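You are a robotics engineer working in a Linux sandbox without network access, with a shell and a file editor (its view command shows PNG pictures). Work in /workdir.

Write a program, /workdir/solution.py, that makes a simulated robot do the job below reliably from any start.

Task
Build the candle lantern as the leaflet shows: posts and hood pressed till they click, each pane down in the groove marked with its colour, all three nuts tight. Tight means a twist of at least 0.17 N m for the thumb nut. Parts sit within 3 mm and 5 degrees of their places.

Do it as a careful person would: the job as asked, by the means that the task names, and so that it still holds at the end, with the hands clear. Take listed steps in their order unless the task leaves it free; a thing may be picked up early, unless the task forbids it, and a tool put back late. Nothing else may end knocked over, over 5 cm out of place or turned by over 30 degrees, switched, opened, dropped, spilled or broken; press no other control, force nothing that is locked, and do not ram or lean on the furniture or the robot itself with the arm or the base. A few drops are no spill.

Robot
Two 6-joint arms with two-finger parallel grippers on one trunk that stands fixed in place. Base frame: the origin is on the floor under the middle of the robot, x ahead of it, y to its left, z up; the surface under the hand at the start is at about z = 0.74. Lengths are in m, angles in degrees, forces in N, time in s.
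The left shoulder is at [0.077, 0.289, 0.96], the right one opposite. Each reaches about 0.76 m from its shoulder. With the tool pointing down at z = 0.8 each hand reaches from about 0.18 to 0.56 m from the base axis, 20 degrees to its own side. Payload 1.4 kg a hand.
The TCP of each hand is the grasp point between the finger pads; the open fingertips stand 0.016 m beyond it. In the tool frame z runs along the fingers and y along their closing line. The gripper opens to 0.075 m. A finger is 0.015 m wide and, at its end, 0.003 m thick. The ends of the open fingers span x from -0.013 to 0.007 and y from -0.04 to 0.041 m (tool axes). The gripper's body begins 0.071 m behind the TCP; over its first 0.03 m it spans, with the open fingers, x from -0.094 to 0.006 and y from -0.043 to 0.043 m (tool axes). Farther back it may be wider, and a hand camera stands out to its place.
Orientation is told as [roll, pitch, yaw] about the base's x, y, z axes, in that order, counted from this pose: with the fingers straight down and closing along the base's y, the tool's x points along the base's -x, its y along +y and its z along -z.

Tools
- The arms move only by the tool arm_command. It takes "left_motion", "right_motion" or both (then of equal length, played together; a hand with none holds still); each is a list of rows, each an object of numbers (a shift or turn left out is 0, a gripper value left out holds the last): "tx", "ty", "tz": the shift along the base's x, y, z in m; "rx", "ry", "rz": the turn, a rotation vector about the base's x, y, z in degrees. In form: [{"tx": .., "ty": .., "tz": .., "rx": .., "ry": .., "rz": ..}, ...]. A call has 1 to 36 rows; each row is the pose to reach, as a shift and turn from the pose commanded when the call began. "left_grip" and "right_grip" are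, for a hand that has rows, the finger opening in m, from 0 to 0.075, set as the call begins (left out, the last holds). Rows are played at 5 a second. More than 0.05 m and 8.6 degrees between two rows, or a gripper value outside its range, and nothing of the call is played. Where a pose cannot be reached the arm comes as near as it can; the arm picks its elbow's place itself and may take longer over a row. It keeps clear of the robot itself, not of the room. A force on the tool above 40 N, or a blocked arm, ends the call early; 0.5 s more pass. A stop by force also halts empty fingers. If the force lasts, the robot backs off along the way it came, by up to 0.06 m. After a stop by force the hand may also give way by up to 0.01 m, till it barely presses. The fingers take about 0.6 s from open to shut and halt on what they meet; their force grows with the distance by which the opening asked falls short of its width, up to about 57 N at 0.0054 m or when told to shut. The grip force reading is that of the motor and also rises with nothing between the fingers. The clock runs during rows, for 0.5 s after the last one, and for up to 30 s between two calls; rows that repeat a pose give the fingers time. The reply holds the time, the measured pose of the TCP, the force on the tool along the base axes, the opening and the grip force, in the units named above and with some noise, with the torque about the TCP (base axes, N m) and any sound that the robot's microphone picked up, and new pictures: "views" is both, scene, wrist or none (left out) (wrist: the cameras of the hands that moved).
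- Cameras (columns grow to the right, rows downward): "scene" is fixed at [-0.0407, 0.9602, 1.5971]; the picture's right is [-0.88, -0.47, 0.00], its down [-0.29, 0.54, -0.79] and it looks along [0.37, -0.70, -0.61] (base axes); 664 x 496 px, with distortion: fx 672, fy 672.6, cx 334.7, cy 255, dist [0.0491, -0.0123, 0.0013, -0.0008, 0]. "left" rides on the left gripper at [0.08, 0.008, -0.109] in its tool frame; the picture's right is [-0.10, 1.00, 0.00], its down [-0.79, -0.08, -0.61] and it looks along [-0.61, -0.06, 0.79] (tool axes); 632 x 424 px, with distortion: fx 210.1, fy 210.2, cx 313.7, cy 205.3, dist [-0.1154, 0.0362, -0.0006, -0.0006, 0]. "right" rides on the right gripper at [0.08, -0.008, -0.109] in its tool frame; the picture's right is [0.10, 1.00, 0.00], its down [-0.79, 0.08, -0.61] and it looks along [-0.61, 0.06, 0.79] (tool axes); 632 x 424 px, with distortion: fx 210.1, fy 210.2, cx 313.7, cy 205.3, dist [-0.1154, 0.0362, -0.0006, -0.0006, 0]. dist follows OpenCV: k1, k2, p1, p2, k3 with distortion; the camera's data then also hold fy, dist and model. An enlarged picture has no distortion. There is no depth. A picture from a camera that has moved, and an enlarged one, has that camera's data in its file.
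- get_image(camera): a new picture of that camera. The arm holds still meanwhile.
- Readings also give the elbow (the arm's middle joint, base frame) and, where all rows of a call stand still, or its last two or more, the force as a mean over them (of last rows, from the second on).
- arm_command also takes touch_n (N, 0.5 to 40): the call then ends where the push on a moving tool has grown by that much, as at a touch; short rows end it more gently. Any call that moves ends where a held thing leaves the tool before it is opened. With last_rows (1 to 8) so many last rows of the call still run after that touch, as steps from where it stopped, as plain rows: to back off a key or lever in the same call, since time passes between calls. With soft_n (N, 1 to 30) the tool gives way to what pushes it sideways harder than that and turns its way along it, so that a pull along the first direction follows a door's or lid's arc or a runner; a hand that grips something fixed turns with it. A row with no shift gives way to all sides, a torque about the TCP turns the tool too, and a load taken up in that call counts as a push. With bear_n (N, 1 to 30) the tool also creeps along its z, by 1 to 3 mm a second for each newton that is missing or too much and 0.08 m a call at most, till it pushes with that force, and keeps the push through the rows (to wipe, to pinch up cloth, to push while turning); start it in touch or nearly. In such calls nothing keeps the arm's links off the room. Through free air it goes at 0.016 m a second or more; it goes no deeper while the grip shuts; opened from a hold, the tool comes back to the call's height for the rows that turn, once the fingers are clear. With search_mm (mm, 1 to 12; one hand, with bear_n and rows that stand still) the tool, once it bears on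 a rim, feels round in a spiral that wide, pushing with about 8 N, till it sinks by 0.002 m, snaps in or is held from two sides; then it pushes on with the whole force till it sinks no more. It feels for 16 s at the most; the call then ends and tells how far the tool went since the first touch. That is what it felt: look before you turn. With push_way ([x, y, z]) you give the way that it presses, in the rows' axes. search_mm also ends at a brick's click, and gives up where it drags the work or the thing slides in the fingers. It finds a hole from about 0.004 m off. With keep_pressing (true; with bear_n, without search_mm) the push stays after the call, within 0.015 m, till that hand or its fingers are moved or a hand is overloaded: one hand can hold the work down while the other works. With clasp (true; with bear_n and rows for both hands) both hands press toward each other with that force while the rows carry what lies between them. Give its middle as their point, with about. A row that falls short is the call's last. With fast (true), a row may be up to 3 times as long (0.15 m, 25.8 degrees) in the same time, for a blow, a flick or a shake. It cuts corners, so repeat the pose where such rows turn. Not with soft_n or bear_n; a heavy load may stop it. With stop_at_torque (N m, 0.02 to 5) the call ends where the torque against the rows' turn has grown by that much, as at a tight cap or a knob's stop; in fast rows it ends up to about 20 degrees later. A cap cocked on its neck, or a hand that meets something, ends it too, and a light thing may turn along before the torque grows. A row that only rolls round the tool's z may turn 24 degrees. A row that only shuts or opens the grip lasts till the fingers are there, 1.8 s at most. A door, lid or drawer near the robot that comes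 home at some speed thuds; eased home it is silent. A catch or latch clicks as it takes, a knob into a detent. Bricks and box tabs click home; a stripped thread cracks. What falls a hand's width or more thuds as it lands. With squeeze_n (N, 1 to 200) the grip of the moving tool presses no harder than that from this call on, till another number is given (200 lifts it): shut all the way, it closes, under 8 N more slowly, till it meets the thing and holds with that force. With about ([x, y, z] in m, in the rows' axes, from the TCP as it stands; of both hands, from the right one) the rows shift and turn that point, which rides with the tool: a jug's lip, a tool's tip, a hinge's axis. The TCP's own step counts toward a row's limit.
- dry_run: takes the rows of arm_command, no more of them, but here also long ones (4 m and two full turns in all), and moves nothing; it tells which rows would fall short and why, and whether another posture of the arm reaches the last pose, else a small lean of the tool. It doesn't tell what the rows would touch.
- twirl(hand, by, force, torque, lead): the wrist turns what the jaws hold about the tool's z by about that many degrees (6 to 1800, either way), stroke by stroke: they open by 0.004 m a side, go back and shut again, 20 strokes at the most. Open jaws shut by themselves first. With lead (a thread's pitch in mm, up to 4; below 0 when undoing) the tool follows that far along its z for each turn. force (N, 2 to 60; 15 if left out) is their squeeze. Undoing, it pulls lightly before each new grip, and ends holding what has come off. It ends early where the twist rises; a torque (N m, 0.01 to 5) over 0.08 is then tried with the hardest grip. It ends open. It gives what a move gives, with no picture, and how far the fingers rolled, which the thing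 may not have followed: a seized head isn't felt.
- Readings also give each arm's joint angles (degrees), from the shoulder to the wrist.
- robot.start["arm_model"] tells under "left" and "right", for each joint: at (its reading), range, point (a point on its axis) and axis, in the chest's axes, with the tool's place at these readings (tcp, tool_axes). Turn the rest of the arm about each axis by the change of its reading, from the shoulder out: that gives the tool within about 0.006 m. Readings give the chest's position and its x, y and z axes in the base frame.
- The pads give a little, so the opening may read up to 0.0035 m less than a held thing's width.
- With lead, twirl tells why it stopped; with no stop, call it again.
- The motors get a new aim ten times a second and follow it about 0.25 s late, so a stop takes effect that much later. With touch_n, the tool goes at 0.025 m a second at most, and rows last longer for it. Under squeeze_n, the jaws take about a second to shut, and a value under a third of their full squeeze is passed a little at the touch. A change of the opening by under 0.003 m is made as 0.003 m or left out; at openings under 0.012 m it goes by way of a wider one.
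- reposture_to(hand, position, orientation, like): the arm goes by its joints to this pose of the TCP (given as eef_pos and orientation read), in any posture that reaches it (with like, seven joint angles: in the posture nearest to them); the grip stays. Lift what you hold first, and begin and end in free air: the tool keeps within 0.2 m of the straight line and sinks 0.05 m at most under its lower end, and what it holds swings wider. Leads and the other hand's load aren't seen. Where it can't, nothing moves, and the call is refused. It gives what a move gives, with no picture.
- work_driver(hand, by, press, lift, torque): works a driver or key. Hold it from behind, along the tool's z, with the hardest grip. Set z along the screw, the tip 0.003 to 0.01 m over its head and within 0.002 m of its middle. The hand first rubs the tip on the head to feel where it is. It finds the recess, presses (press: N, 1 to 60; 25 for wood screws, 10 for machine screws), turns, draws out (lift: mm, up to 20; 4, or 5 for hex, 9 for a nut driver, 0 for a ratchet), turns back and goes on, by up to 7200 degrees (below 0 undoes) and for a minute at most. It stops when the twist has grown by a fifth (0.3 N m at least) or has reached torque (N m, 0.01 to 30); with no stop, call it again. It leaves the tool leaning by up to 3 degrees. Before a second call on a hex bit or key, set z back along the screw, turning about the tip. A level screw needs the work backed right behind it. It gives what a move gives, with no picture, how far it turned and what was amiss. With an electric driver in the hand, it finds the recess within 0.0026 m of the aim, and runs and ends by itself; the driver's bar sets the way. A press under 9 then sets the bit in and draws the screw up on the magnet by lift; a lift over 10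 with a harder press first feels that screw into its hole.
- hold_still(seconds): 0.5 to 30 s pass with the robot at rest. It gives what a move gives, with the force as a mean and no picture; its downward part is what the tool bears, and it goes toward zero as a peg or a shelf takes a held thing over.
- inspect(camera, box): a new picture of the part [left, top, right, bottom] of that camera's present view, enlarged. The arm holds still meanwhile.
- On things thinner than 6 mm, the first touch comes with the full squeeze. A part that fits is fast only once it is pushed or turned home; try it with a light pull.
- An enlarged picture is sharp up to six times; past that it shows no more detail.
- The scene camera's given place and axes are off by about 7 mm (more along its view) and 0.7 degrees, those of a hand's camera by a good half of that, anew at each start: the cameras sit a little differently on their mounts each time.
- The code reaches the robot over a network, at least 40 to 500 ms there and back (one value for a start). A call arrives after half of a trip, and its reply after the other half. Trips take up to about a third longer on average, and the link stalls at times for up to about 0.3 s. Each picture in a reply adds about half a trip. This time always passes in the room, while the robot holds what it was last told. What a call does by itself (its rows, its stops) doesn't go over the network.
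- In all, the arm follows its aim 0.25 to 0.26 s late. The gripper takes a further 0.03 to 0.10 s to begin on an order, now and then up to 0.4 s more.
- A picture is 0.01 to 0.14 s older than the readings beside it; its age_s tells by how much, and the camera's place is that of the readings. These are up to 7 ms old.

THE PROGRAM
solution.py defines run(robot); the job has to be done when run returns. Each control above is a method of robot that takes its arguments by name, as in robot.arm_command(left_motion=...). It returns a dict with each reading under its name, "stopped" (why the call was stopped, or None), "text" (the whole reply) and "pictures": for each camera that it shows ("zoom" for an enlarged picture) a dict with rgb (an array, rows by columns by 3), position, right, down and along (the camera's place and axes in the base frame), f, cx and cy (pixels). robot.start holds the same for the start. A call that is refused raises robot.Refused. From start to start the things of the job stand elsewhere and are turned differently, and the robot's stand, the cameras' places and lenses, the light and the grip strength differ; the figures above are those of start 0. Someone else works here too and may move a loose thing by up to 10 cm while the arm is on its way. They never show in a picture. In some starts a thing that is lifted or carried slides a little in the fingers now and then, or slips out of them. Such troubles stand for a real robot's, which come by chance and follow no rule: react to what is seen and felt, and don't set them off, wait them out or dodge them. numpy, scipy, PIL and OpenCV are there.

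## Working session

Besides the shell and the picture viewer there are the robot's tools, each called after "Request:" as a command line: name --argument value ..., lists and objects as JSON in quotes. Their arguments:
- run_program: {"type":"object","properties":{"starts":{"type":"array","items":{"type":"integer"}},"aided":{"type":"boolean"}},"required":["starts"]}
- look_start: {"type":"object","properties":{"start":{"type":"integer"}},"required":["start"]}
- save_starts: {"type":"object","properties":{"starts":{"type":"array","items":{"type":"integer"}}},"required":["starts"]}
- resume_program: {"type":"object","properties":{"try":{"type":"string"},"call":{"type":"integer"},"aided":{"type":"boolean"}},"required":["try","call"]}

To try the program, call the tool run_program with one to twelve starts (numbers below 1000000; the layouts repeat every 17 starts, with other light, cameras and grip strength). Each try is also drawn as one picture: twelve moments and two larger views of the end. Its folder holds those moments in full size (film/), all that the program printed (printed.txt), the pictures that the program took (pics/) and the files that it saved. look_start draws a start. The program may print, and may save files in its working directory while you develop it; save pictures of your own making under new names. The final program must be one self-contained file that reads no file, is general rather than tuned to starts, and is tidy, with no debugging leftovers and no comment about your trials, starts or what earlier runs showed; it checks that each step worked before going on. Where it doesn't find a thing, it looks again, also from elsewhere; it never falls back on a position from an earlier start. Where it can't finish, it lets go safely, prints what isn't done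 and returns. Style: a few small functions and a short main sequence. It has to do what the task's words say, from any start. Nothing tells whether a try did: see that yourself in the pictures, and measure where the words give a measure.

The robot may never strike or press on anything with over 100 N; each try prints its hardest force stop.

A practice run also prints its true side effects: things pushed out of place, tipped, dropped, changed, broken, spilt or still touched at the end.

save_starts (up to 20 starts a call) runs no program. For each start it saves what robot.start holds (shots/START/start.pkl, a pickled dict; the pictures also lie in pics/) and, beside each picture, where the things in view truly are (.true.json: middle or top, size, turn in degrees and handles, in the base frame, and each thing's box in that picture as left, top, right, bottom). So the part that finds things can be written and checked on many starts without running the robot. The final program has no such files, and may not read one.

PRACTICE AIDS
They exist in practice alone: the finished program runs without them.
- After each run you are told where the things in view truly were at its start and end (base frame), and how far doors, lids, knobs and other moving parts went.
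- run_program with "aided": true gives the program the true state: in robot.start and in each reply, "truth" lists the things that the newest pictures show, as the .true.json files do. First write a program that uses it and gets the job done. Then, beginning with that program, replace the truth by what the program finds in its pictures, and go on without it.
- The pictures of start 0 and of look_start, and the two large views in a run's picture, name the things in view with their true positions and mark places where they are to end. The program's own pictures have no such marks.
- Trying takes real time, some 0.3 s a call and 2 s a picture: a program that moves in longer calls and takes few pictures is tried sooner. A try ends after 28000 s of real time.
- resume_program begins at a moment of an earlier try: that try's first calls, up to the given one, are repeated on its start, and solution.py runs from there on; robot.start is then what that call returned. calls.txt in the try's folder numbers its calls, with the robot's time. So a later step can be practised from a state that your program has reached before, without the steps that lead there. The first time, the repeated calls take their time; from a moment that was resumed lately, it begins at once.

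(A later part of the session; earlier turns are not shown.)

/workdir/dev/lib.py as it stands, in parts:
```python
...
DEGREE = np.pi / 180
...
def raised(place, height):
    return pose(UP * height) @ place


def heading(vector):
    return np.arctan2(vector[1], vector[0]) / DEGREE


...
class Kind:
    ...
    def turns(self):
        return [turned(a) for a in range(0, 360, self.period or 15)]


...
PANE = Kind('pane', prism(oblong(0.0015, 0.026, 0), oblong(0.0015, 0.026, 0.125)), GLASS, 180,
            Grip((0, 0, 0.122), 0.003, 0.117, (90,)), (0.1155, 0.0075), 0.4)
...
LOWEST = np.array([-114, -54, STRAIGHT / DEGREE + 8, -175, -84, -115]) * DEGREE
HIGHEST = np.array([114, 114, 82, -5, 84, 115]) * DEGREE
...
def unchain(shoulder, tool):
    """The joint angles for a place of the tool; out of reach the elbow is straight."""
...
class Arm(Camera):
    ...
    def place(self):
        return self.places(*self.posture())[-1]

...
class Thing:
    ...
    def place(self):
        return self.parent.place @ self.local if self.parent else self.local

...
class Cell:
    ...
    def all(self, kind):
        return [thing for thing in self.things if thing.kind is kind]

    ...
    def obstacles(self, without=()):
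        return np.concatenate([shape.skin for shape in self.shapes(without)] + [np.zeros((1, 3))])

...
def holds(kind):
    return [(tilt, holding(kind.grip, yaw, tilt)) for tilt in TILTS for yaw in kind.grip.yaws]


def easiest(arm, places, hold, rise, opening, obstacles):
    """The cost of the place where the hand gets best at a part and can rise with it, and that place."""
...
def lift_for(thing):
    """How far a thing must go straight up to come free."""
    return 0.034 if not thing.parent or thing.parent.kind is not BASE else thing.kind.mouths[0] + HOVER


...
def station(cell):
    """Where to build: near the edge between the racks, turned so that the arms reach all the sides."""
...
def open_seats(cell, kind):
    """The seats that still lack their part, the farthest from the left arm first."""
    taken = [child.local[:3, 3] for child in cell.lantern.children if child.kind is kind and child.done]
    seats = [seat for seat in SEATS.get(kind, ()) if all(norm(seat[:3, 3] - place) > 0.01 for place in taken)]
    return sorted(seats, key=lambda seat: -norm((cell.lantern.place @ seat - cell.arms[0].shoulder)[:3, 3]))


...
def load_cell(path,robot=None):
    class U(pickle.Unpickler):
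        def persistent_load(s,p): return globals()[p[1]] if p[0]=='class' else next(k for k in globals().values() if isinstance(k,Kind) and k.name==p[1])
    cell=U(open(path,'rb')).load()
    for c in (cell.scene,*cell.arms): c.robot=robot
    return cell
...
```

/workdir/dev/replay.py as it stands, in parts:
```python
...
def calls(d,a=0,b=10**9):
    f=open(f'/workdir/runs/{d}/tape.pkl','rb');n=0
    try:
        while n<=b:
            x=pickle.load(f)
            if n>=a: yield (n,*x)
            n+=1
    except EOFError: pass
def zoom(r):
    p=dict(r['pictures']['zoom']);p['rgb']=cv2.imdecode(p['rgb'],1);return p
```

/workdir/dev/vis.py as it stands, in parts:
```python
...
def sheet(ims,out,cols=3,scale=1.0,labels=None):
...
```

```bash
cd /workdir; cat src/w_main.py src/y_dev.py src/z_exp.py
```

```text
# ---------------------------------------------------------------- after a mishap

def free_hands(cell):
    """Open a hand that holds nothing, and draw both hands up."""
    for arm in cell.arms:
        for thing in arm.children[:]:
            if thing.done or not arm.grips(thing.kind):
                thing.put(thing.place)
                arm.expect_weight(0)
        if arm.shut and not arm.children:
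            arm.grip(arm.opening + 0.012)
        if not parked(arm) and all(thing.kind is not BASE for thing in arm.children):
            rise_by(arm, 0.04 + sum(sum(thing.kind.mouths[:1]) for thing in arm.children))


def recover(cell, thing):
    """Find out where the lantern is, and the thing that was being worked with."""
    lantern, (rack, local) = cell.lantern, thing.home
    if thing.parent in cell.arms:
        see_held(cell, thing, 4)
    if not lantern.parent:
        find_again(cell, lantern)
    if thing.parent not in cell.arms and thing is not lantern and not thing.done:
        nooks = [(lantern, lantern.place @ seat) for seat in open_seats(cell, thing.kind)]
        if norm((thing.place - lantern.place)[:2, 3]) < 0.085:
            nooks.append((lantern, thing.place))
        if rack:
            find_again(cell, rack)
            nooks.append((rack, rack.place @ local))
        find_again(cell, thing, nooks)


def persist(step, cell, *arguments):
    """Do a step; after a mishap get the hands clear, take stock and try again."""
    for attempt in range(5):
        try:
            if attempt:
                free_hands(cell)
            if attempt and arguments:
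                recover(cell, arguments[0])
            return step(cell, *arguments)
        except (Trouble, ValueError) as trouble:
            print('Mishap:', trouble)
            mishap(cell, *arguments[:1])  #DEV
    raise Trouble('too many mishaps')


def withdraw(cell):
    """Put down what the hands hold, and take them out of the way."""
    with contextlib.suppress(Trouble):
        free_hands(cell)
    for arm in cell.arms:
        for thing in arm.children[:]:
            rack, local = thing.home
            with contextlib.suppress(Trouble):
                if rack:
                    transfer(cell, thing, plan(cell, thing, rack.place @ local, 0.034))
                else:
                    move_aside(cell, thing)
    for arm in cell.arms:
        with contextlib.suppress(Trouble):
            park(cell, arm)


# ---------------------------------------------------------------- the job

def way_aside(cell, thing, kept_free):
    ways = [plan(cell, thing, spot, 0.02) for spot in itertools.islice(free_spots(cell, thing, kept_free), 3)]
    say('ASIDE', thing.kind.name, [(round(w.cost, 2), w.tilt) for w in ways])  #DEV
    return min(ways, key=lambda way: way.cost, default=Plan(np.inf))


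def move_aside(cell, thing, kept_free=np.zeros((0, 3))):
    """Put a loose thing down at a free spot in easy reach."""
    way = way_aside(cell, thing, kept_free)
    if way.cost > AWKWARD and thing.kind in RAKED and not thing.parent:
        draw_near(cell, thing)
        way = way_aside(cell, thing, kept_free)
    transfer(cell, thing, way)


def carry_base(cell, base, goal):
    way = plan(cell, base, goal, 0.025)
    say('BASE WAY', way.cost, way.tilt, way.arm and way.arm.name, goal[:2, 3])  #DEV
    transfer(cell, base, way)
    if not look_closely(cell, base, 4):
        raise Trouble('the base is not where it was put')


def set_up_base(cell):
    """Clear the place where both hands can work on the lantern, and put the base there."""
    goal = station(cell)
    for thing in cell.things:
        if thing.kind in LOOSE and clearance(thing.skin, footprint(goal)).min() < 0.02:
            persist(move_aside, cell, thing, footprint(goal))
    persist(carry_base, cell, cell.lantern, goal)
    persist(read_marks, cell, cell.lantern)
    persist(read_panes, cell, *cell.all(PANE_RACK))


def open_seats(cell, kind):
    """The seats that still lack their part, the farthest from the left arm first."""
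    taken = [child.local[:3, 3] for child in cell.lantern.children if child.kind is kind and child.done]
    seats = [seat for seat in SEATS.get(kind, ()) if all(norm(seat[:3, 3] - place) > 0.01 for place in taken)]
    return sorted(seats, key=lambda seat: -norm((cell.lantern.place @ seat - cell.arms[0].shoulder)[:3, 3]))


def part_for(cell, kind, seat):
    """The nearest loose part that suits a seat."""
    parts = [thing for thing in cell.all(kind) if not thing.done]
    if kind is PANE:
        parts = [pane for pane in parts if pane.orange == cell.marks[round(heading(seat[:3, 3])) % 360]]
    return min(parts, key=lambda thing: norm((thing.place - cell.lantern.place @ seat)[:3, 3]))


def plan_to(cell, thing, seat):
    return plan(cell, thing, cell.lantern.place @ seat, thing.kind.mouths[0] + HOVER)


def pass_over(cell, pane, seat, limit):
    """Stand a pane in a slot from which the other hand can take it to its own, if that costs less than the limit."""
    place, parent, options = pane.place, pane.parent, []
    for slot in open_seats(cell, PANE):
        first = plan_to(cell, pane, slot)
        pane.put(cell.lantern.place @ slot)
        options.append((first.cost + plan_to(cell, pane, seat).cost, first))
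        pane.put(place, parent)
    cost, way = min(options, key=lambda option: option[0])
    say('PASS', cost, limit)  #DEV
    if cost < limit:
        insert(cell, pane, way)


def bring(cell, thing, seat):
    """Bring a part to its seat; by way of another place, if one grip does not serve."""
    way = plan_to(cell, thing, seat)
    say('PLAN', thing.kind.name, way.cost, way.tilt)  #DEV
    steep = way.tilt > {HOOD: 26, CUP: 42, CANDLE: 42, NUT: 42, PANE: 42}.get(thing.kind, 50)
    if steep or way.cost > AWKWARD:
        if thing.kind is PANE:
            pass_over(cell, thing, seat, way.cost + AWKWARD * steep)
        elif thing.kind not in UNSTEADY:
            move_aside(cell, thing)
        way = plan_to(cell, thing, seat)
    say('WAY', thing.kind.name, way.cost, way.arm and way.arm.name, way.tilt)  #DEV
    insert(cell, thing, way)


def install(cell, thing, seat):
    on_rod = thing.kind is NUT and thing.parent is cell.lantern and norm((thing.local - seat)[:2, 3]) < 0.005
    if not (thing.done or on_rod):
        bring(cell, thing, seat)
    if thing.kind is NUT:
        screw_down(cell, thing, raised(seat, -THREAD))
    thing.done = True


def run(robot):
    cell = Cell(robot)
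    try:
        persist(survey, cell)
        set_up_base(cell)
        for kind in SEATS:
            for seat in open_seats(cell, kind):
                persist(install, cell, part_for(cell, kind, seat), seat)
    except Trouble as trouble:
        undone = [kind.name for kind in SEATS if sum(thing.done for thing in cell.all(kind)) < len(SEATS[kind])]
        print(f'The lantern is unfinished ({trouble}). Not done:', ', '.join(undone))
    withdraw(cell)


# ---- development harness (not in the final program)
import pickle, time, os, sys, traceback
np.set_printoptions(precision=4, suppress=True, linewidth=200)
cv2.setNumThreads(1)
class Dev: log=None; n=0; pics=0; fits=0; t=0; out='.'; stop=()
def say(*a):
    if Dev.log is None: Dev.log=open(Dev.out+'/log.txt','w',buffering=1)
    print(f'[c{Dev.n} {Dev.t:.0f}s cpu{time.process_time():.0f}]',*a,file=Dev.log)
class Tap:
    def __init__(s,robot):
        s.robot,s.start,s.Refused=robot,robot.start,robot.Refused;s.f=open('tape.pkl','wb');s.dump(('start',{},robot.start))
    def dump(s,x):
        name,k,r=x;r=dict(r);r['pictures']={c:{**p,'rgb':cv2.imencode('.png',p['rgb'],[cv2.IMWRITE_PNG_COMPRESSION,1])[1]} for c,p in r.get('pictures',{}).items()}
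        pickle.dump((name,k,r),s.f);s.f.flush()
    def __getattr__(s,name):
        if name.startswith('__'): raise AttributeError(name)
        def call(**k):
            Dev.n+=1;r=getattr(s.robot,name)(**k);s.dump((name,k,r));Dev.t=r.get('time_s',Dev.t)
            extra=[l for l in r.get('text','').split('\n') if not l.startswith(('left_','right_','chest','time_s')) and l.strip() and 'allow a turn' not in l]
            if name!='inspect' and extra: say('   TEXT',extra)
            return r
        return call
def overlay(view,shape,place,hiders,guess=None):
    im=(np.sqrt(view.light)**.8*255).astype('u1')
    for T,c in ((guess,(80,80,255)),(place,None)):
        if T is None: continue
        o=Outline(view,shape,T,hiders)
        if len(o.points):
            for u,w in zip(o.drawn(T)[0],o.measure(T,1)[2]): cv2.circle(im,tuple(np.round(u*16).astype(int).tolist()),10,c or ((0,255,0) if w>.3 else (255,0,0)),-1,cv2.LINE_AA,4)
    return im if view.camera.name=='scene' else im[::-1,::-1]
_fit=fit
def fit(views,shape,guess,spread,hiders=()):
    f=_fit(views,shape,guess,spread,hiders);Dev.fits+=1;fr=sys._getframe(1)
    thing=fr.f_locals.get('thing');who=fr.f_code.co_name
    while who in('fit','<listcomp>','<genexpr>'): fr=fr.f_back;who=fr.f_code.co_name;thing=thing or fr.f_locals.get('thing')
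    d=guess[:3,:3]@gap(guess,f.place).reshape(2,3).T
    say(f'  fit#{Dev.fits} {who} {thing.kind.name if thing else ""} {"+".join(v.camera.name for v in views)} q={f.quality:.2f} at',f.place[:3,3].round(4),'d',(d[:,0]*1e3).round(1),(d[:,1]/DEGREE).round(1))
    os.makedirs(Dev.out+'/fits',exist_ok=True)
    cv2.imwrite(f'{Dev.out}/fits/{Dev.fits:03d}.jpg',np.hstack([cv2.resize(overlay(v,shape,f.place,hiders),(632,421)) for v in views])[...,::-1],[cv2.IMWRITE_JPEG_QUALITY,88])
    return f
def dump_cell(cell,name):
    keep=[(c,c.robot,c.lens) for c in (cell.scene,*cell.arms)];kinds=[(t,t.kind) for t in cell.things]
    for c,_,l in keep: c.robot=None;c.lens={**l,'rgb':l['rgb'][...,:0]}
    class P(pickle.Pickler):
        def persistent_id(s,o):
            if isinstance(o,Kind): return ('kind',o.name)
            if isinstance(o,type) and o.__name__ in('Cell','Arm','Camera','Thing','Sighting'): return ('class',o.__name__)
    P(open(f'{Dev.out}/{name}.cell','wb')).dump(cell)
    for c,r,l in keep: c.robot=r;c.lens=l
def load_cell(path,robot=None):
    class U(pickle.Unpickler):
        def persistent_load(s,p): return globals()[p[1]] if p[0]=='class' else next(k for k in globals().values() if isinstance(k,Kind) and k.name==p[1])
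    cell=U(open(path,'rb')).load()
    for c in (cell.scene,*cell.arms): c.robot=robot
    return cell
def checkpoint(cell,name):
    dump_cell(cell,f'ck{Dev.n:04d}');say('CHECKPOINT',Dev.n,name)
    if name in Dev.stop: raise SystemExit
def begin(robot):
    "cell from scratch, or from the checkpoint that tmp/resume.txt names"
    if robot.start['time_s']==0: return None
    run,n=open('/workdir/tmp/resume.txt').read().split();Dev.n=int(n)
    cell=load_cell(f'/workdir/runs/{run}/ck{Dev.n:04d}.cell',robot)
    for a in cell.arms: a.read(robot.start)
    return cell
def dump_any(obj,cell,path):
    keep=[(c,c.robot,c.lens) for c in (cell.scene,*cell.arms)]
    for c,_,l in keep: c.robot=None;c.lens={**l,'rgb':l['rgb'][...,:0]}
    class P(pickle.Pickler):
        def persistent_id(s,o):
            if isinstance(o,Kind): return ('kind',o.name)
            if isinstance(o,type) and o.__name__ in('Cell','Arm','Camera','Thing','Sighting','View','Solid','Shape','Fit'): return ('class',o.__name__)
    P(open(path,'wb')).dump(obj)
    for c,r,l in keep: c.robot=r;c.lens=l
def load_any(path):
    class U(pickle.Unpickler):
        def persistent_load(s,p): return globals()[p[1]] if p[0]=='class' else next(k for k in globals().values() if isinstance(k,Kind) and k.name==p[1])
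    return U(open(path,'rb')).load()
def mishap(cell,thing=None):
    say('MISHAP',thing and (thing.kind.name,getattr(thing.parent,'name',None),thing.place[:3,3].round(3)),repr(sys.exc_info()[1]),[f.name for f in traceback.extract_tb(sys.exc_info()[2])],[(a.name,a.opening) for a in cell.arms])
    dump_cell(cell,f'mh{Dev.n:04d}')
    if thing: cv2.imwrite(f'{Dev.out}/mh{Dev.n:04d}.jpg',(np.sqrt(cell.scene.look(standing(thing.place[:3,3])[:3,3]+.06*UP,.17).light)[...,::-1]*255).astype('u1'))
def run(robot):
    robot=Tap(robot);Dev.stop=open('/workdir/tmp/stop.txt').read().split()
    cell=None;fails=0
    try:
        cell=begin(robot)
        if not cell:
            cell=Cell(robot);persist(survey,cell);cell.ready=False
            for t in cell.things:
                if not t.parent: say(t.kind.name,t.place[:3,3],round(heading(t.place[:3,0]),1))
            checkpoint(cell,'survey')
        if not cell.ready:
            set_up_base(cell);cell.ready=True;checkpoint(cell,'base')
        for kind in SEATS:
            for seat in open_seats(cell, kind):
                thing=part_for(cell, kind, seat)
                try: persist(install, cell, thing, seat)
                except Trouble:
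                    say('GAVE UP',kind.name);print('GAVE UP',kind.name);withdraw(cell);thing.done=True;fails+=1
                    if fails>2 or any(a.children for a in cell.arms): raise
                checkpoint(cell,kind.name)
        withdraw(cell);say('FINISHED',fails)
        cv2.imwrite('end.jpg',(np.sqrt(cell.scene.look(cell.lantern.skin,.03).light)[...,::-1]*255).astype('u1'))
    except SystemExit: pass
    except Exception:
        say(traceback.format_exc());cell and dump_cell(cell,'crash');print(traceback.format_exc()[-200:])
```

```bash
cd /workdir; grep -E "PLAN|PASS|WAY|MISHAP|RAKE|ASIDE|GAVE|FOUND|CHECKPOINT" runs/020_start4/log.txt | cut -c1-220 | head -90; ls runs/020_start4 | head -60; cat dev/mock.py
```

```text
[c92 217s cpu38] CHECKPOINT 92 survey
[c92 217s cpu39] ASIDE nut [(np.float64(0.06), 10), (np.float64(0.06), 10), (np.float64(0.44), 26)]
[c107 260s cpu42] BASE WAY 0.30582786874946477 18 left [0.434 0.04 ]
[c127 306s cpu46] CHECKPOINT 127 base
[c127 306s cpu46] PLAN cup inf 90
[c127 306s cpu46] ASIDE cup [(np.float64(0.97), 34), (np.float64(0.97), 34), (np.float64(0.97), 34)]
[c142 342s cpu49] WAY cup 4.929623841353564 right 26
[c151 358s cpu50] MISHAP ('cup', 'right', array([ 0.484, -0.379,  0.856])) Trouble('stopped in row 8 (right hand): the held thing left the tool; the commanded pose is now the measured one') ['persist', 'install', 'bring'
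[c157 371s cpu52] FOUND base 0.6678281858633135 None [-0.0004 -0.0008  0.    ]
[c159 376s cpu52] FOUND cup 0.59542575900808 None [-0.0055 -0.0074 -0.116 ]
[c159 376s cpu53] PLAN cup 4.929585937727169 26
[c159 376s cpu53] WAY cup 4.929585937727169 right 26
[c167 395s cpu54] MISHAP ('cup', None, array([ 0.478, -0.387,  0.74 ])) Trouble('the fingers missed the cup') ['persist', 'install', 'bring', 'insert', 'take', 'pinch'] [('left', 0.075), ('right', 0.0)]
[c173 408s cpu55] FOUND base 0.6704466511615493 None [0.0012 0.0017 0.    ]
[c175 412s cpu55] FOUND cup 0.4244213711858728 None [ 0.0137 -0.0366 -0.0001]
[c175 412s cpu56] PLAN cup 4.929687132229683 26
[c175 412s cpu56] WAY cup 4.929687132229683 right 26
[c204 465s cpu61] CHECKPOINT 204 cup
[c204 465s cpu61] PLAN candle 6.555139781893919 65
[c204 465s cpu62] ASIDE candle [(np.float64(4.9), 65), (np.float64(5.09), 65), (inf, 90)]
[c220 510s cpu65] WAY candle 0.20828825999791817 left 18
[c246 559s cpu71] CHECKPOINT 246 candle
[c246 559s cpu72] PLAN sleeve 0.4372867989609046 26
[c246 559s cpu72] WAY sleeve 0.4372867989609046 right 26
[c279 619s cpu78] CHECKPOINT 279 sleeve
[c279 619s cpu78] PLAN sleeve 1.2055572289968828 42
[c279 619s cpu78] WAY sleeve 1.2055572289968828 right 42
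[c309 678s cpu83] CHECKPOINT 309 sleeve
[c309 678s cpu83] PLAN sleeve 0.425783033821441 26
[c309 678s cpu83] WAY sleeve 0.425783033821441 right 26
[c336 733s cpu89] CHECKPOINT 336 sleeve
[c336 733s cpu89] PLAN post 0.4948314872217212 26
[c336 733s cpu89] WAY post 0.4948314872217212 right 26
[c364 790s cpu94] CHECKPOINT 364 post
[c364 790s cpu94] PLAN post 0.06677038030020307 10
[c364 790s cpu94] WAY post 0.06677038030020307 right 10
[c392 843s cpu98] CHECKPOINT 392 post
[c392 843s cpu98] PLAN post 0.428171428828191 26
[c392 843s cpu98] WAY post 0.428171428828191 right 26
[c428 911s cpu103] CHECKPOINT 428 post
[c428 911s cpu103] PLAN frame 0.18246143821466498 10
[c428 911s cpu103] WAY frame 0.18246143821466498 left 10
[c465 977s cpu111] CHECKPOINT 465 frame
[c465 977s cpu111] PLAN pane inf 90
[c465 977s cpu112] PASS 1.8136144100938267 inf
[c517 1066s cpu123] WAY pane 1.3199086237393622 right 34
[c553 1132s cpu130] CHECKPOINT 553 pane
[c553 1132s cpu130] PLAN pane 1.3736408299595353 34
[c553 1132s cpu130] WAY pane 1.3736408299595353 left 34
[c601 1210s cpu140] CHECKPOINT 601 pane
[c601 1210s cpu140] PLAN pane 0.7410450163812421 26
[c601 1210s cpu140] WAY pane 0.7410450163812421 left 26
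[c637 1278s cpu149] CHECKPOINT 637 pane
[c637 1278s cpu149] PLAN pane 0.26391259284771035 18
[c637 1278s cpu149] WAY pane 0.26391259284771035 left 18
[c674 1341s cpu154] CHECKPOINT 674 pane
[c674 1341s cpu154] PLAN pane 0.5026480867673572 18
[c674 1341s cpu154] WAY pane 0.5026480867673572 left 18
[c721 1423s cpu164] CHECKPOINT 721 pane
[c721 1423s cpu164] PLAN pane inf 90
[c721 1423s cpu164] PASS inf inf
[c721 1423s cpu164] WAY pane inf None 90
[c721 1423s cpu164] MISHAP ('pane', None, array([0.44 , 0.335, 0.746])) Trouble('no hand can bring the pane there') ['persist', 'install', 'bring', 'insert', 'take'] [('left', 0.0149), ('right', 0.0749)]
[c728 1443s cpu168] FOUND base 0.565888237804828 None [0.001  0.0007 0.    ]
[c732 1453s cpu169] FOUND pane rack 0.4946036737718134 None [ 0.0005 -0.0008  0.    ]
[c734 1456s cpu170] FOUND pane 0.6678208962507475 pane rack [-0.0007 -0.0003  0.0003]
[c734 1456s cpu170] PLAN pane inf 90
[c734 1456s cpu170] PASS inf inf
[c734 1456s cpu170] WAY pane inf None 90
[c734 1456s cpu170] MISHAP ('pane', None, array([0.441, 0.334, 0.746])) Trouble('no hand can bring the pane there') ['persist', 'install', 'bring', 'insert', 'take'] [('left', 0.075), ('right', 0.0749)]
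[c738 1464s cpu172] FOUND base 0.5689098697741591 None [-0.0006 -0.0009  0.    ]
[c742 1474s cpu174] FOUND pane rack 0.5363460920827475 None [-0.001   0.0015  0.    ]
[c744 1478s cpu175] FOUND pane 0.6969018361427065 pane rack [ 0.0008 -0.0003 -0.0001]
[c744 1478s cpu175] PLAN pane inf 90
[c744 1478s cpu175] PASS inf inf
[c744 1478s cpu175] WAY pane inf None 90
[c744 1478s cpu175] MISHAP ('pane', None, array([0.441, 0.335, 0.746])) Trouble('no hand can bring the pane there') ['persist', 'install', 'bring', 'insert', 'take'] [('left', 0.075), ('right', 0.0749)]
[c748 1485s cpu177] FOUND base 0.5645728114668493 None [-0.0002 -0.0001  0.    ]
[c752 1495s cpu178] FOUND pane rack 0.5389279368849119 None [-0.0002 -0.0001  0.    ]
[c754 1499s cpu179] FOUND pane 0.7332992784175354 pane rack [-0.0001  0.001   0.0001]
[c754 1499s cpu179] PLAN pane inf 90
[c754 1499s cpu179] PASS inf inf
[c754 1499s cpu179] WAY pane inf None 90
[c754 1499s cpu179] MISHAP ('pane', None, array([0.441, 0.336, 0.746])) Trouble('no hand can bring the pane there') ['persist', 'install', 'bring', 'insert', 'take'] [('left', 0.075), ('right', 0.0749)]
[c758 1506s cpu181] FOUND base 0.5694736622388127 None [0.0001 0.0005 0.    ]
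[c762 1516s cpu183] FOUND pane rack 0.5205144637244258 None [ 0.0006 -0.0012  0.    ]
[c764 1520s cpu183] FOUND pane 0.7026675562307317 pane rack [-0.0005  0.0001 -0.0002]
[c764 1520s cpu184] PLAN pane inf 90
[c764 1520s cpu184] PASS inf inf
[c764 1520s cpu184] WAY pane inf None 90
calls.txt
ck0092.cell
ck0127.cell
ck0204.cell
ck0246.cell
ck0279.cell
ck0309.cell
ck0336.cell
ck0364.cell
ck0392.cell
ck0428.cell
ck0465.cell
ck0553.cell
ck0601.cell
ck0637.cell
ck0674.cell
ck0721.cell
ck0767.cell
ck0795.cell
ck0942.cell
ck0961.cell
crash.cell
film
film.png
fits
log.txt
mh0151.cell
mh0151.jpg
mh0167.cell
mh0167.jpg
mh0721.cell
mh0721.jpg
mh0734.cell
mh0734.jpg
mh0744.cell
mh0744.jpg
mh0754.cell
mh0754.jpg
mh0764.cell
mh0764.jpg
mh0951.cell
mh0951.jpg
mh0953.cell
mh0953.jpg
mh0955.cell
mh0955.jpg
mh0957.cell
mh0957.jpg
mh0959.cell
mh0959.jpg
mh0961.cell
mh0961.jpg
mh0963.cell
mh0963.jpg
mh0965.cell
mh0965.jpg
mh1004.cell
mh1004.jpg
mh1043.cell
mh1043.jpg
"""ideal kinematics and sight: finds crashes and dead ends in the logic"""
import sys,glob,time
from world import *
import lib
def mock(c,k):
    c.arms[0].partner,c.arms[1].partner=c.arms[::-1]
    stats=dict(rows=0,calls=0,looks=0)
    def command(s,rows,**o):
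        stats['rows']+=len(rows);stats['calls']+=1
        s.angles=s.aim;g=o.get(s.name+'_grip');s.clicked=True
        if g is not None: s.opening=g if g else (c.cur.kind.grip.width-.001 if s.shut else 0)
        s.reply={s.name+'_ft_torque':[0,0,.5 if o.get('x') or c.hard else .05],s.name+'_wrist_force':0}
        if 'squeeze_n' in o: c.hard=o['squeeze_n']==200 and g==0
    def push(s,point,forces): pass
    Arm.aiming=lambda s,a,lead=0:a;Arm.command=command;Arm.push=push;Arm.learn=lambda s,l:None;Arm.take_over=lambda s,r:None
    lib.press=lambda *a:None;lib.caught=lambda t:True
    Arm.bear_along=lambda s,p,f:s.glide(p)
    class V:
        def __init__(s,cam): s.camera=cam;s.posture=cam.posture();s.blur=np.zeros((6,6));s.place=cam.placed(s.posture)[0]
    def look(s,cam,p,m): stats['looks']+=1;return V(cam)
    Cell.look=look
    def cfit(s,t,v,sp):
        if t.kind is not BASE or not t.children: c.cur=t
        return Fit(t.place,np.eye(6),1)
    Cell.fit=cfit
    lib.find_again=lambda cell,t,nooks=():t.put(upright(t.place))
    lib.mishap=lambda cell,t=None:print('   MISHAP',t and t.kind.name,[f.name for f in traceback.extract_tb(sys.exc_info()[2])][-3:])
    def marks(cell,b): cell.marks={a:i%2==0 for i,a in enumerate(SIDES)}
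    def panes(cell,r):
        for p,o in zip(r.children,np.random.default_rng(k).permutation(6)): p.orange=o<3
    lib.read_marks,lib.read_panes=marks,panes
    c.hard=False
    return stats
if __name__=='__main__':
  for k in map(int,sys.argv[1:]):
    g=sorted(glob.glob(f'/workdir/runs/0*_start{k}/ck*.cell'));g=[x for x in g if x.split('/')[3]>='019']
    c=load_cell(g[0]) if g else world(k)
    if not g:
        for kind,n in ((NUT,3),(HOOD,1)):
            while len(c.all(kind))<n:
                t=Thing(kind,standing((.5,.0)));t.put(list(itertools.islice(free_spots(c,t),8))[-1]);c.things.append(t)
    st=mock(c,k);t0=time.time();notes=[]
    lib.say=lambda *a:notes.append(a) if a[0] in('WAY','ASIDE','RAKE','PASS','STROKE') else None
    try:
        set_up_base(c)
        for kind in SEATS:
            for seat in open_seats(c,kind): persist(install,c,part_for(c,kind,seat),seat)
        withdraw(c)
    except Trouble as e: print('   FAILED',e)
    print(k,st,'%.0fs'%(time.time()-t0),' '.join(f'{a[1]}:{a[2]:.1f}/{a[4]}' if a[0]=='WAY' else f'{a[0]}{a[3]}' if a[0]=='STROKE' else a[0] for a in notes if a[0]!='WAY' or a[2]>1.5),flush=True)
```

```bash
cd /workdir; grep -E "MISHAP|GAVE|FOUND" runs/020_start12/log.txt | cut -c1-260 | head -20; ls runs/020_start12 | head -60; cat dev/replay.py dev/vis.py dev/fv.py dev/ed.py
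```

```text
[c932 1676s cpu199] MISHAP ('nut', 'left', array([0.567, 0.213, 0.924])) Trouble('stopped in row 12 (left hand): the held thing left the tool; the commanded pose is now the measured one') ['persist', 'install', 'bring', 'insert', 'go_alone', 'travel', 'glide',
[c941 1691s cpu209] FOUND base 0.5123482268579602 None [-0.0011  0.001   0.    ]
[c945 1710s cpu210] FOUND nut 0.7041010649856216 None [ 0.0248 -0.1094 -0.1837]
[c947 1714s cpu210] MISHAP ('nut', None, array([0.592, 0.104, 0.74 ])) Trouble('the nut is not where it was') ['persist', 'install', 'bring', 'insert', 'take', 'reach_for'] [('left', 0.0444), ('right', 0.0366)]
[c951 1721s cpu213] FOUND base 0.5509221748491351 None [-0.0016  0.0018  0.    ]
[c955 1735s cpu214] FOUND nut 0.7235713132624795 None [ 0.0005 -0.0011  0.    ]
[c957 1739s cpu214] MISHAP ('nut', None, array([0.592, 0.103, 0.74 ])) Trouble('the nut is not where it was') ['persist', 'install', 'bring', 'insert', 'take', 'reach_for'] [('left', 0.0444), ('right', 0.0366)]
[c961 1745s cpu217] FOUND base 0.5439927937279896 None [-0.002   0.0004  0.    ]
[c965 1758s cpu218] FOUND nut 0.7196180489782102 None [0.0005 0.0002 0.    ]
[c967 1762s cpu218] MISHAP ('nut', None, array([0.593, 0.103, 0.74 ])) Trouble('the nut is not where it was') ['persist', 'install', 'bring', 'insert', 'take', 'reach_for'] [('left', 0.0444), ('right', 0.0366)]
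[c971 1769s cpu220] FOUND base 0.601453951084544 None [-0.002   0.0009  0.    ]
[c973 1774s cpu221] FOUND nut 0.6950661084037846 None [ 0.0003 -0.0011  0.    ]
[c975 1777s cpu221] MISHAP ('nut', None, array([0.593, 0.102, 0.74 ])) Trouble('the nut is not where it was') ['persist', 'install', 'bring', 'insert', 'take', 'reach_for'] [('left', 0.0444), ('right', 0.0366)]
[c976 1777s cpu221] GAVE UP nut
calls.txt
ck0096.cell
ck0139.cell
ck0173.cell
ck0218.cell
ck0249.cell
ck0283.cell
ck0311.cell
ck0354.cell
ck0389.cell
ck0430.cell
ck0467.cell
ck0541.cell
ck0581.cell
ck0616.cell
ck0656.cell
ck0698.cell
ck0740.cell
ck0786.cell
ck0920.cell
ck0978.cell
ck1114.cell
ck1163.cell
end.jpg
film
film.png
fits
log.txt
mh0932.cell
mh0932.jpg
mh0947.cell
mh0947.jpg
mh0957.cell
mh0957.jpg
mh0967.cell
mh0967.jpg
mh0975.cell
mh0975.jpg
pics
printed.txt
solution.py
tape.pkl
"""replay(run): run that run's own solution against its tape; hooks may be set on the namespace"""
import pickle,cv2,os,sys,numpy as np
class Replay:
    class Refused(Exception): pass
    def __init__(s,d):
        s.f=open(f'/workdir/runs/{d}/tape.pkl','rb');s.start=s.next()[2]
    def next(s):
        n,k,r=pickle.load(s.f)
        for p in r.get('pictures',{}).values(): p['rgb']=cv2.imdecode(p['rgb'],1)
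        return n,k,r
    def __getattr__(s,name):
        if name.startswith('__'): raise AttributeError(name)
        def call(**k):
            n,kk,r=s.next();assert n==name,(n,name);return r
        return call
def replay(d,hook=None):
    os.makedirs('/workdir/tmp/rp',exist_ok=True);os.chdir('/workdir/tmp/rp')
    import types;m=types.ModuleType('sol');sys.modules['sol']=m
    exec(compile(open(f'/workdir/runs/{d}/solution.py').read(),'sol','exec'),m.__dict__)
    m.Tap.dump=lambda s,x:None
    if hook: hook(m)
    m.run(Replay(d));return m
class Stop(BaseException): pass
def module(d):
    os.makedirs('/workdir/tmp/rp',exist_ok=True);os.chdir('/workdir/tmp/rp')
    import types;m=types.ModuleType('sol');sys.modules['sol']=m
    exec(compile(open(f'/workdir/runs/{d}/solution.py' if d else '/workdir/dev/lib.py').read(),'sol','exec'),m.__dict__)
    m.Tap.dump=lambda s,x:None
    return m
def at(d,name,m=None):
    "module and cell at a checkpoint ('ck0434' or 'mh0448'), with the tape going on from there"
    m=m or module(d);r=Replay(d);n=int(name[2:])
    for _ in range(n): pickle.load(r.f)
    m.Dev.n=n
    return m,m.load_cell(f'/workdir/runs/{d}/{name}.cell',m.Tap(r))
def calls(d,a=0,b=10**9):
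    f=open(f'/workdir/runs/{d}/tape.pkl','rb');n=0
    try:
        while n<=b:
            x=pickle.load(f)
            if n>=a: yield (n,*x)
            n+=1
    except EOFError: pass
def zoom(r):
    p=dict(r['pictures']['zoom']);p['rgb']=cv2.imdecode(p['rgb'],1);return p
import pickle,numpy as np,cv2
def load(d): return pickle.load(open(f'/workdir/runs/{d}/log.pkl','rb'))
def sheet(ims,out,cols=3,scale=1.0,labels=None):
    ims=[cv2.resize(i,None,fx=scale,fy=scale,interpolation=cv2.INTER_AREA if scale<1 else cv2.INTER_CUBIC) for i in ims]
    h=max(i.shape[0] for i in ims);w=max(i.shape[1] for i in ims)
    S=np.zeros((h*((len(ims)+cols-1)//cols),w*cols,3),np.uint8)
    for k,i in enumerate(ims):
        i=i.copy()
        if labels: cv2.putText(i,str(labels[k]),(4,14),0,.45,(255,255,0),1)
        S[k//cols*h:k//cols*h+i.shape[0],k%cols*w:k%cols*w+i.shape[1]]=i
    cv2.imwrite('/workdir/tmp/'+out,S[...,::-1])
def plot(panels,out='a.png',cols=3,w=400,h=260,titles=None):
    ims=[]
    for k,curves in enumerate(panels):
        im=np.full((h,w,3),255,np.uint8);curves=[np.c_[np.arange(len(c)),c] if np.ndim(c)==1 else np.array(c) for c in curves]
        A=np.concatenate(curves);lo,hi=A.min(0),A.max(0)+1e-9
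        for c,col in zip(curves,[(0,0,0),(255,0,0),(0,0,255),(0,160,0),(200,0,200),(0,180,180)]*5):
            P=((c-lo)/(hi-lo)*(w-20,-(h-40))+(10,h-10)).round().astype('i4')
            cv2.polylines(im,[P],False,col,1,cv2.LINE_AA)
            if len(P)<200:
                for p in P: cv2.circle(im,tuple(int(v) for v in p),1,col,-1)
        cv2.putText(im,f"{titles[k] if titles else k} x[{lo[0]:.3g},{hi[0]:.3g}] y[{lo[1]:.3g},{hi[1]:.3g}]",(4,14),0,.45,(0,0,0),1);ims.append(im)
    sheet(ims,out,cols)
import sys,cv2,vis
# fv.py rundir cols scale n1 n2 ...
d,cols,scale=sys.argv[1],int(sys.argv[2]),float(sys.argv[3]);ns=[n for a in sys.argv[4:] for n in (range(int(a.split('-')[0]),int(a.split('-')[-1])+1))]
vis.sheet([cv2.imread(f'/workdir/runs/{d}/fits/{n:03d}.jpg')[...,::-1] for n in ns],'a.png',cols,scale,ns)
def sub(path,a,b,n=1):
    path='/workdir/src/'+path;s=open(path).read()
    assert a in s,(path,a)
    open(path,'w').write(s.replace(a,b,n))
def cut(path,a,b,new):
    "replace from marker a up to (not including) marker b"
    path='/workdir/src/'+path;s=open(path).read();i=s.index(a);j=s.index(b,i+1) if b else len(s)
    open(path,'w').write(s[:i]+new+s[j:])
```

```bash
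cd /workdir/dev; cat > s20.py <<'EOF'
from lib import *
c=load_cell('/workdir/runs/020_start4/mh0721.cell')
L=c.lantern;print('lantern',L.place[:3,3],heading(L.place[:3,0]),'edge',c.edge)
for t in c.things:
    if not t.parent: print(t.kind.name,t.place[:3,3],round(heading(t.place[:3,0]),1))
print('goal',station(c)[:3,3],heading(station(c)[:3,0]))
pane=[p for p in c.all(PANE) if not p.done][0]
seat=open_seats(c,PANE)[0];end=L.place@seat
print('seat',end[:3,3],heading(end[:3,0]),'pane',pane.place[:3,3],heading(pane.place[:3,0]))
for arm in c.arms:
  for tilt,hold in holds(PANE):
    a,_=easiest(arm,pane.place@PANE.turns(),hold,lift_for(pane),.023,c.obstacles())
    b,_=easiest(arm,end@PANE.turns(),hold,.1255,.015,c.obstacles([pane]))
    det=[]
    for e in end@PANE.turns():
        det.append([(unchain(arm.shoulder,raised(e@hold,h))/DEGREE).round(0) for h in (0,.1255)])
    print(arm.name,tilt,round(a,2),round(b,2),det if tilt in(10,34) else '')
print(LOWEST/DEGREE,HIGHEST/DEGREE)
EOF
python3 s20.py
```

```text
lantern [0.4406 0.0378 0.74  ] 44.23497909698746 edge 0.354
roof [ 0.6576 -0.1967  0.74  ] -59.6
pane rack [0.4335 0.2816 0.74  ] -96.9
post rack [ 0.4752 -0.1885  0.74  ] -2.3
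base [0.4406 0.0378 0.74  ] 44.2
hood [ 0.6793 -0.4475  0.74  ] -0.0
nut [ 0.405  -0.1445  0.74  ] 0.1
nut [ 0.3988 -0.4404  0.74  ] -15.0
nut [0.7068 0.0136 0.74  ] -0.1
goal [0.434 0.04  0.74 ] 37.19346908709175
seat [0.3959 0.0837 0.7485] 134.23497909698747 pane [0.44   0.3352 0.746 ] -96.90797694987413
left 10 0.0 inf [[array([ -35.,   31.,   -3.,  -25.,  -10., -101.]), array([ -35.,   31.,  -33.,    4.,  -10., -101.])], [array([-31.,  31.,  -3., -30.,  10.,  75.]), array([-31.,  31., -33.,  -1.,  10.,  75.])]]
left 18 0.0 inf 
left 26 0.01 inf 
left 34 0.02 inf [[array([ -24.,   40.,  -15.,  -11.,  -31., -115.]), array([ -24.,   43.,  -50.,   21.,  -31., -115.])], [array([-42.,  28.,   2., -33.,  34.,  85.]), array([-42.,  27., -24.,  -5.,  34.,  85.])]]
left 42 0.03 inf 
left 49 0.04 inf 
left 54 0.05 inf 
left 60 0.06 inf 
left 65 0.08 inf 
right 10 inf inf [[array([ 49.,  71., -76.,  15.,   1., 175.]), array([ 49.,  59., -76.,  27.,   1., 175.])], [array([ 49.,  71., -76.,  -5.,  -1.,  -4.]), array([ 49.,  59., -76.,   7.,  -1.,  -4.])]]
right 18 inf inf 
right 26 inf 0.46 
right 34 inf 0.06 [[array([ 48.,  76., -76.,  34.,   2., 177.]), array([ 48.,  65., -76.,  45.,   2., 177.])], [array([ 49.,  33.,  -2., -65.,  -3.,  -4.]), array([ 49.,  31., -28., -37.,  -3.,  -4.])]]
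right 42 inf 0.07 
right 49 inf 0.23 
right 54 inf 0.74 
right 60 inf 0.93 
right 65 inf 0.78 
[-114.      -54.      -68.2392 -175.      -84.     -115.    ] [114. 114.  82.  -5.  84. 115.]
```

View /workdir/runs/020_start12/mh0947.jpg

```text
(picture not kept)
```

```bash
cd /workdir; grep -nE "^\[c9(4[2-9]|5[01]) " runs/020_start4/log.txt | cut -c1-250 | head -40; grep -nE "^\[c9(3[2-9]|4[0-7]) " runs/020_start12/log.txt | grep fit | cut -c1-170 | head -30
```

```text
1504:[c942 1931s cpu200]   fit#520 register base right q=0.54 at [0.4421 0.0371 0.7404] d [ 0.2 -0.2  0.6] [ 0.1 -0.  -0.4]
1505:[c942 1931s cpu200]   fit#521 measure nut right q=0.55 at [ 0.4593 -0.035   0.8788] d [-0.4  0.7  0.9] [-0.   0.1 -0. ]
1506:[c942 1931s cpu200]   fit#522 measure nut right q=0.57 at [ 0.4591 -0.035   0.8793] d [-0.5  0.8  1.4] [2.1 1.3 0. ]
1507:[c942 1931s cpu200]     off [-0.8 -0.2  0.9] [-0.1 -0.  -0. ]
1508:[c942 1931s cpu200] CHECKPOINT 942 nut
1509:[c942 1931s cpu200] PLAN nut 33.85483199552352 54
1510:[c942 1931s cpu200] ASIDE nut [(inf, 90), (np.float64(35.63), 54), (np.float64(35.62), 54)]
1511:[c942 1931s cpu200] RAKE nut [np.float64(3.4), np.float64(1.6), np.float64(26.2), np.float64(0.6), np.float64(3.2), np.float64(2.2), np.float64(1.4), np.float64(1.6), np.float64(0.5), np.float64(0.7), np.float64(0.5), np.float64(1.3)]
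1512:[c942 1931s cpu202] travel right cost 0.63 rows 50 of 9
1513:[c944 1946s cpu202]     glide right miss [ 0.07  0.07 -0.32 -0.28 -0.09 -0.04] lead [-0.1  1.   1.  -1.  -1.  -1. ] mm [-1.5 -0.7 -2.2] w 0.00
1514:[c945 1946s cpu202]   fit#523 reach_for nut right q=0.60 at [0.7069 0.0141 0.7401] d [0.1 0.5 0.1] [ 0.  0. -0.]
1515:[c946 1949s cpu202]     glide right miss [-0.06  0.07  0.46 -0.72 -0.02 -0.11] lead [ 1.   1.  -1.  -1.  -1.  -0.9] mm [0.3 0.8 1.9] w 0.00
1516:[c947 1950s cpu202]     glide right miss [ 0.11  0.09  0.49 -0.65 -0.12 -0.07] lead [ 0.4  1.  -1.  -1.  -1.  -1. ] mm [ 1.5 -0.8  2.6] w 0.00
1517:[c948 1952s cpu203]     glide right miss [ 0.03 -0.35  0.57  0.   -0.17 -0.04] lead [ 1.  1.  1. -1. -1. -1.] mm [ 1.6 -0.1  0.6] w 0.00
1518:[c949 1953s cpu203]     glide right miss [ 0.02 -0.27  0.58 -0.18 -0.12 -0.11] lead [ 1. -1.  1. -1. -1. -1.] mm [ 1.2 -0.2 -0.1] w 0.00
1519:[c951 1960s cpu203]     glide right miss [ 0.27 -1.5  -0.24 -1.05  2.82 -0.96] lead [-1. -1.  1.  1.  1.  1.] mm [ -2.7 -13.6 -22.9] w 0.00
1520:[c951 1960s cpu204] travel right cost 201.19 rows 30 of 8
1521:[c951 1960s cpu204] MISHAP ('nut', None, array([ 0.653, -0.012,  0.74 ])) Trouble('no free way') ['persist', 'install', 'bring', 'move_aside', 'draw_near', 'find_again', 'searching_views', 'view_from_above', 'go_alone', 'travel', 'route'] [('lef
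1490:[c937 1684s cpu201]   fit#547 candidates base left q=0.14 at [0.3487 0.0721 0.7349] d [-3.3  0.1 -5.1] [-0.  -0.   4.8]
1491:[c937 1684s cpu201]   fit#548 candidates base left q=0.12 at [0.3469 0.1376 0.7391] d [ 2.9  1.6 -0.9] [ 0.1 -0.1 -1.9]
1492:[c937 1684s cpu201]   fit#549 candidates base left q=0.10 at [0.2838 0.0724 0.7415] d [-4.2  0.4  1.5] [ 0.2 -0.1  0.9]
1493:[c937 1684s cpu202]   fit#550 candidates base left q=0.09 at [0.3757 0.0164 0.7427] d [-0.3  8.4  2.7] [ 0.4  0.  -2.9]
1494:[c937 1684s cpu202]   fit#551 candidates base left q=0.07 at [0.4536 0.0548 0.742 ] d [-2.4 -9.2  2. ] [ 0.3 -0.1 -1.3]
1497:[c941 1691s cpu208]   fit#552 candidates base left+scene+scene+scene q=0.51 at [0.3901 0.0464 0.7416] d [-1.9 -1.6  1.6] [ 0.5 -0.1 -0.3]
1498:[c941 1691s cpu208]   fit#553 candidates base left+scene+scene+scene q=0.22 at [ 0.3729 -0.0405  0.7421] d [ 4.9 -0.5  2.1] [ 0.3 -1.1  0.4]
1502:[c943 1703s cpu209]   fit#554 settle base left q=0.50 at [0.3903 0.0448 0.7419] d [ 0.3 -1.6  1.9] [ 0.2 -0.3 -0.3]
1506:[c945 1710s cpu210]   fit#555 find_again nut left q=0.18 at [0.4534 0.0967 0.879 ] d [-0.9 14.8 -5.3] [-0.4  0.1 -0. ]
1507:[c945 1710s cpu210]   fit#556 find_again nut left q=0.00 at [0.3261 0.0816 0.8843] d [0. 0. 0.] [0. 0. 0.]
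1508:[c945 1710s cpu210]   fit#557 candidates nut left q=0.70 at [0.5915 0.104  0.7403] d [-0.5 -0.   0.3] [0. 0. 0.]
1514:[c947 1714s cpu210]   fit#558 reach_for nut left q=0.28 at [0.5931 0.1026 0.74  ] d [ 1.5 -1.4  0. ] [-0.  0. -0.]
```

```bash
cd /workdir/dev; cat world.py; cat > s21.py <<'EOF'
from replay import *
import vis
ims=[]
for n,name,k,r in calls('020_start12',942,957):
    if name=='inspect':
        p=zoom(r);print(n,k,p['rgb'].shape,round(p['f']));ims.append(p['rgb'])
vis.sheet(ims[:4],'a.png',2,1)
EOF
python3 s21.py
```

```text
from lib import *
import lib,json
class R:
    def __init__(s,k): s.start=pickle.load(open(f'/workdir/shots/{k}/start.pkl','rb'))
    def reposture_to(s,**k): return s.start
    def inspect(s,camera,box):
        p=s.start['pictures'][camera];K=np.array([[p['f'],0,p['cx']],[0,p['f'],p['cy']],[0,0,1]])
        return dict(pictures=dict(zoom={**p,'rgb':cv2.undistort(p['rgb'],K,np.array(p['dist']))}))
Dev.out='/workdir/tmp'
def world(k):
    cell=Cell(R(k));T={}
    for c in ('scene','left','right'):
        for t in json.load(open(f'/workdir/shots/{k}/pics/000_{c}.true.json'))['things']: T[t['name'],tuple(t['centre'])]=t
    g=lambda n:[t for (m,_),t in T.items() if n in m]
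    for n,kind,off in (('lantern base',BASE,0),('copper roof',ROOF,0),('slotted frame',FRAME,0),('candle cup',CUP,0),('lantern candle',CANDLE,0),('thumb nut',NUT,0)):
        for t in g(n): cell.things.append(Thing(kind,standing(t['centre'],t['yaw']+off)))
    P=np.array([t['centre'] for t in g('pane')]);assert len(P)==6
    cell.things+=new_thing(PANE_RACK,standing(P.mean(0),g('pane')[0]['yaw']+90)).family()
    S=np.array([t['centre'] for t in g('sleeve')]);yaw=g('sleeve')[0]['yaw']+90;assert len(S)==3
    cell.things+=new_thing(POST_RACK,standing(S.mean(0),yaw)@pose((0,1.5*PITCH,0))).family()
    find_edge(cell,[cell.look(c,np.array([.4,0,.74]),1) for c in (cell.scene,*cell.arms)])
    return cell
if __name__=='__main__':
  for k in range(17):
    try: c=world(k)
    except AssertionError: print(k,'?');continue
    sk=lambda kind:apply(c.all(kind)[0].place,kind.shape.skin)
    a,b=sk(PANE_RACK),sk(POST_RACK)
    print(k,'edge %.3f'%c.edge,'gap y %.3f %.3f'%(b[:,1].max(),a[:,1].min()),'rack x',a[a[:,1].argmin(),0].round(2),b[b[:,1].argmax(),0].round(2),*[(n.name,c.all(n)[0].place[:2,3].round(2).tolist()) for n in (BASE,ROOF,FRAME,CUP,CANDLE) if c.all(n)])
943 {'camera': 'left', 'box': [194, 0, 412, 215]} (421, 632, 3) 376
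945 {'camera': 'left', 'box': [221, 24, 402, 199]} (421, 632, 3) 464
947 {'camera': 'left', 'box': [241, 69, 361, 189]} (421, 632, 3) 692
948 {'camera': 'scene', 'box': [309, 115, 450, 257]} (498, 664, 3) 1675
951 {'camera': 'left', 'box': [219, 23, 401, 200]} (421, 632, 3) 458
953 {'camera': 'left', 'box': [196, 0, 415, 217]} (421, 632, 3) 373
955 {'camera': 'left', 'box': [220, 24, 401, 199]} (421, 632, 3) 464
957 {'camera': 'left', 'box': [245, 66, 365, 186]} (421, 632, 3) 691
```

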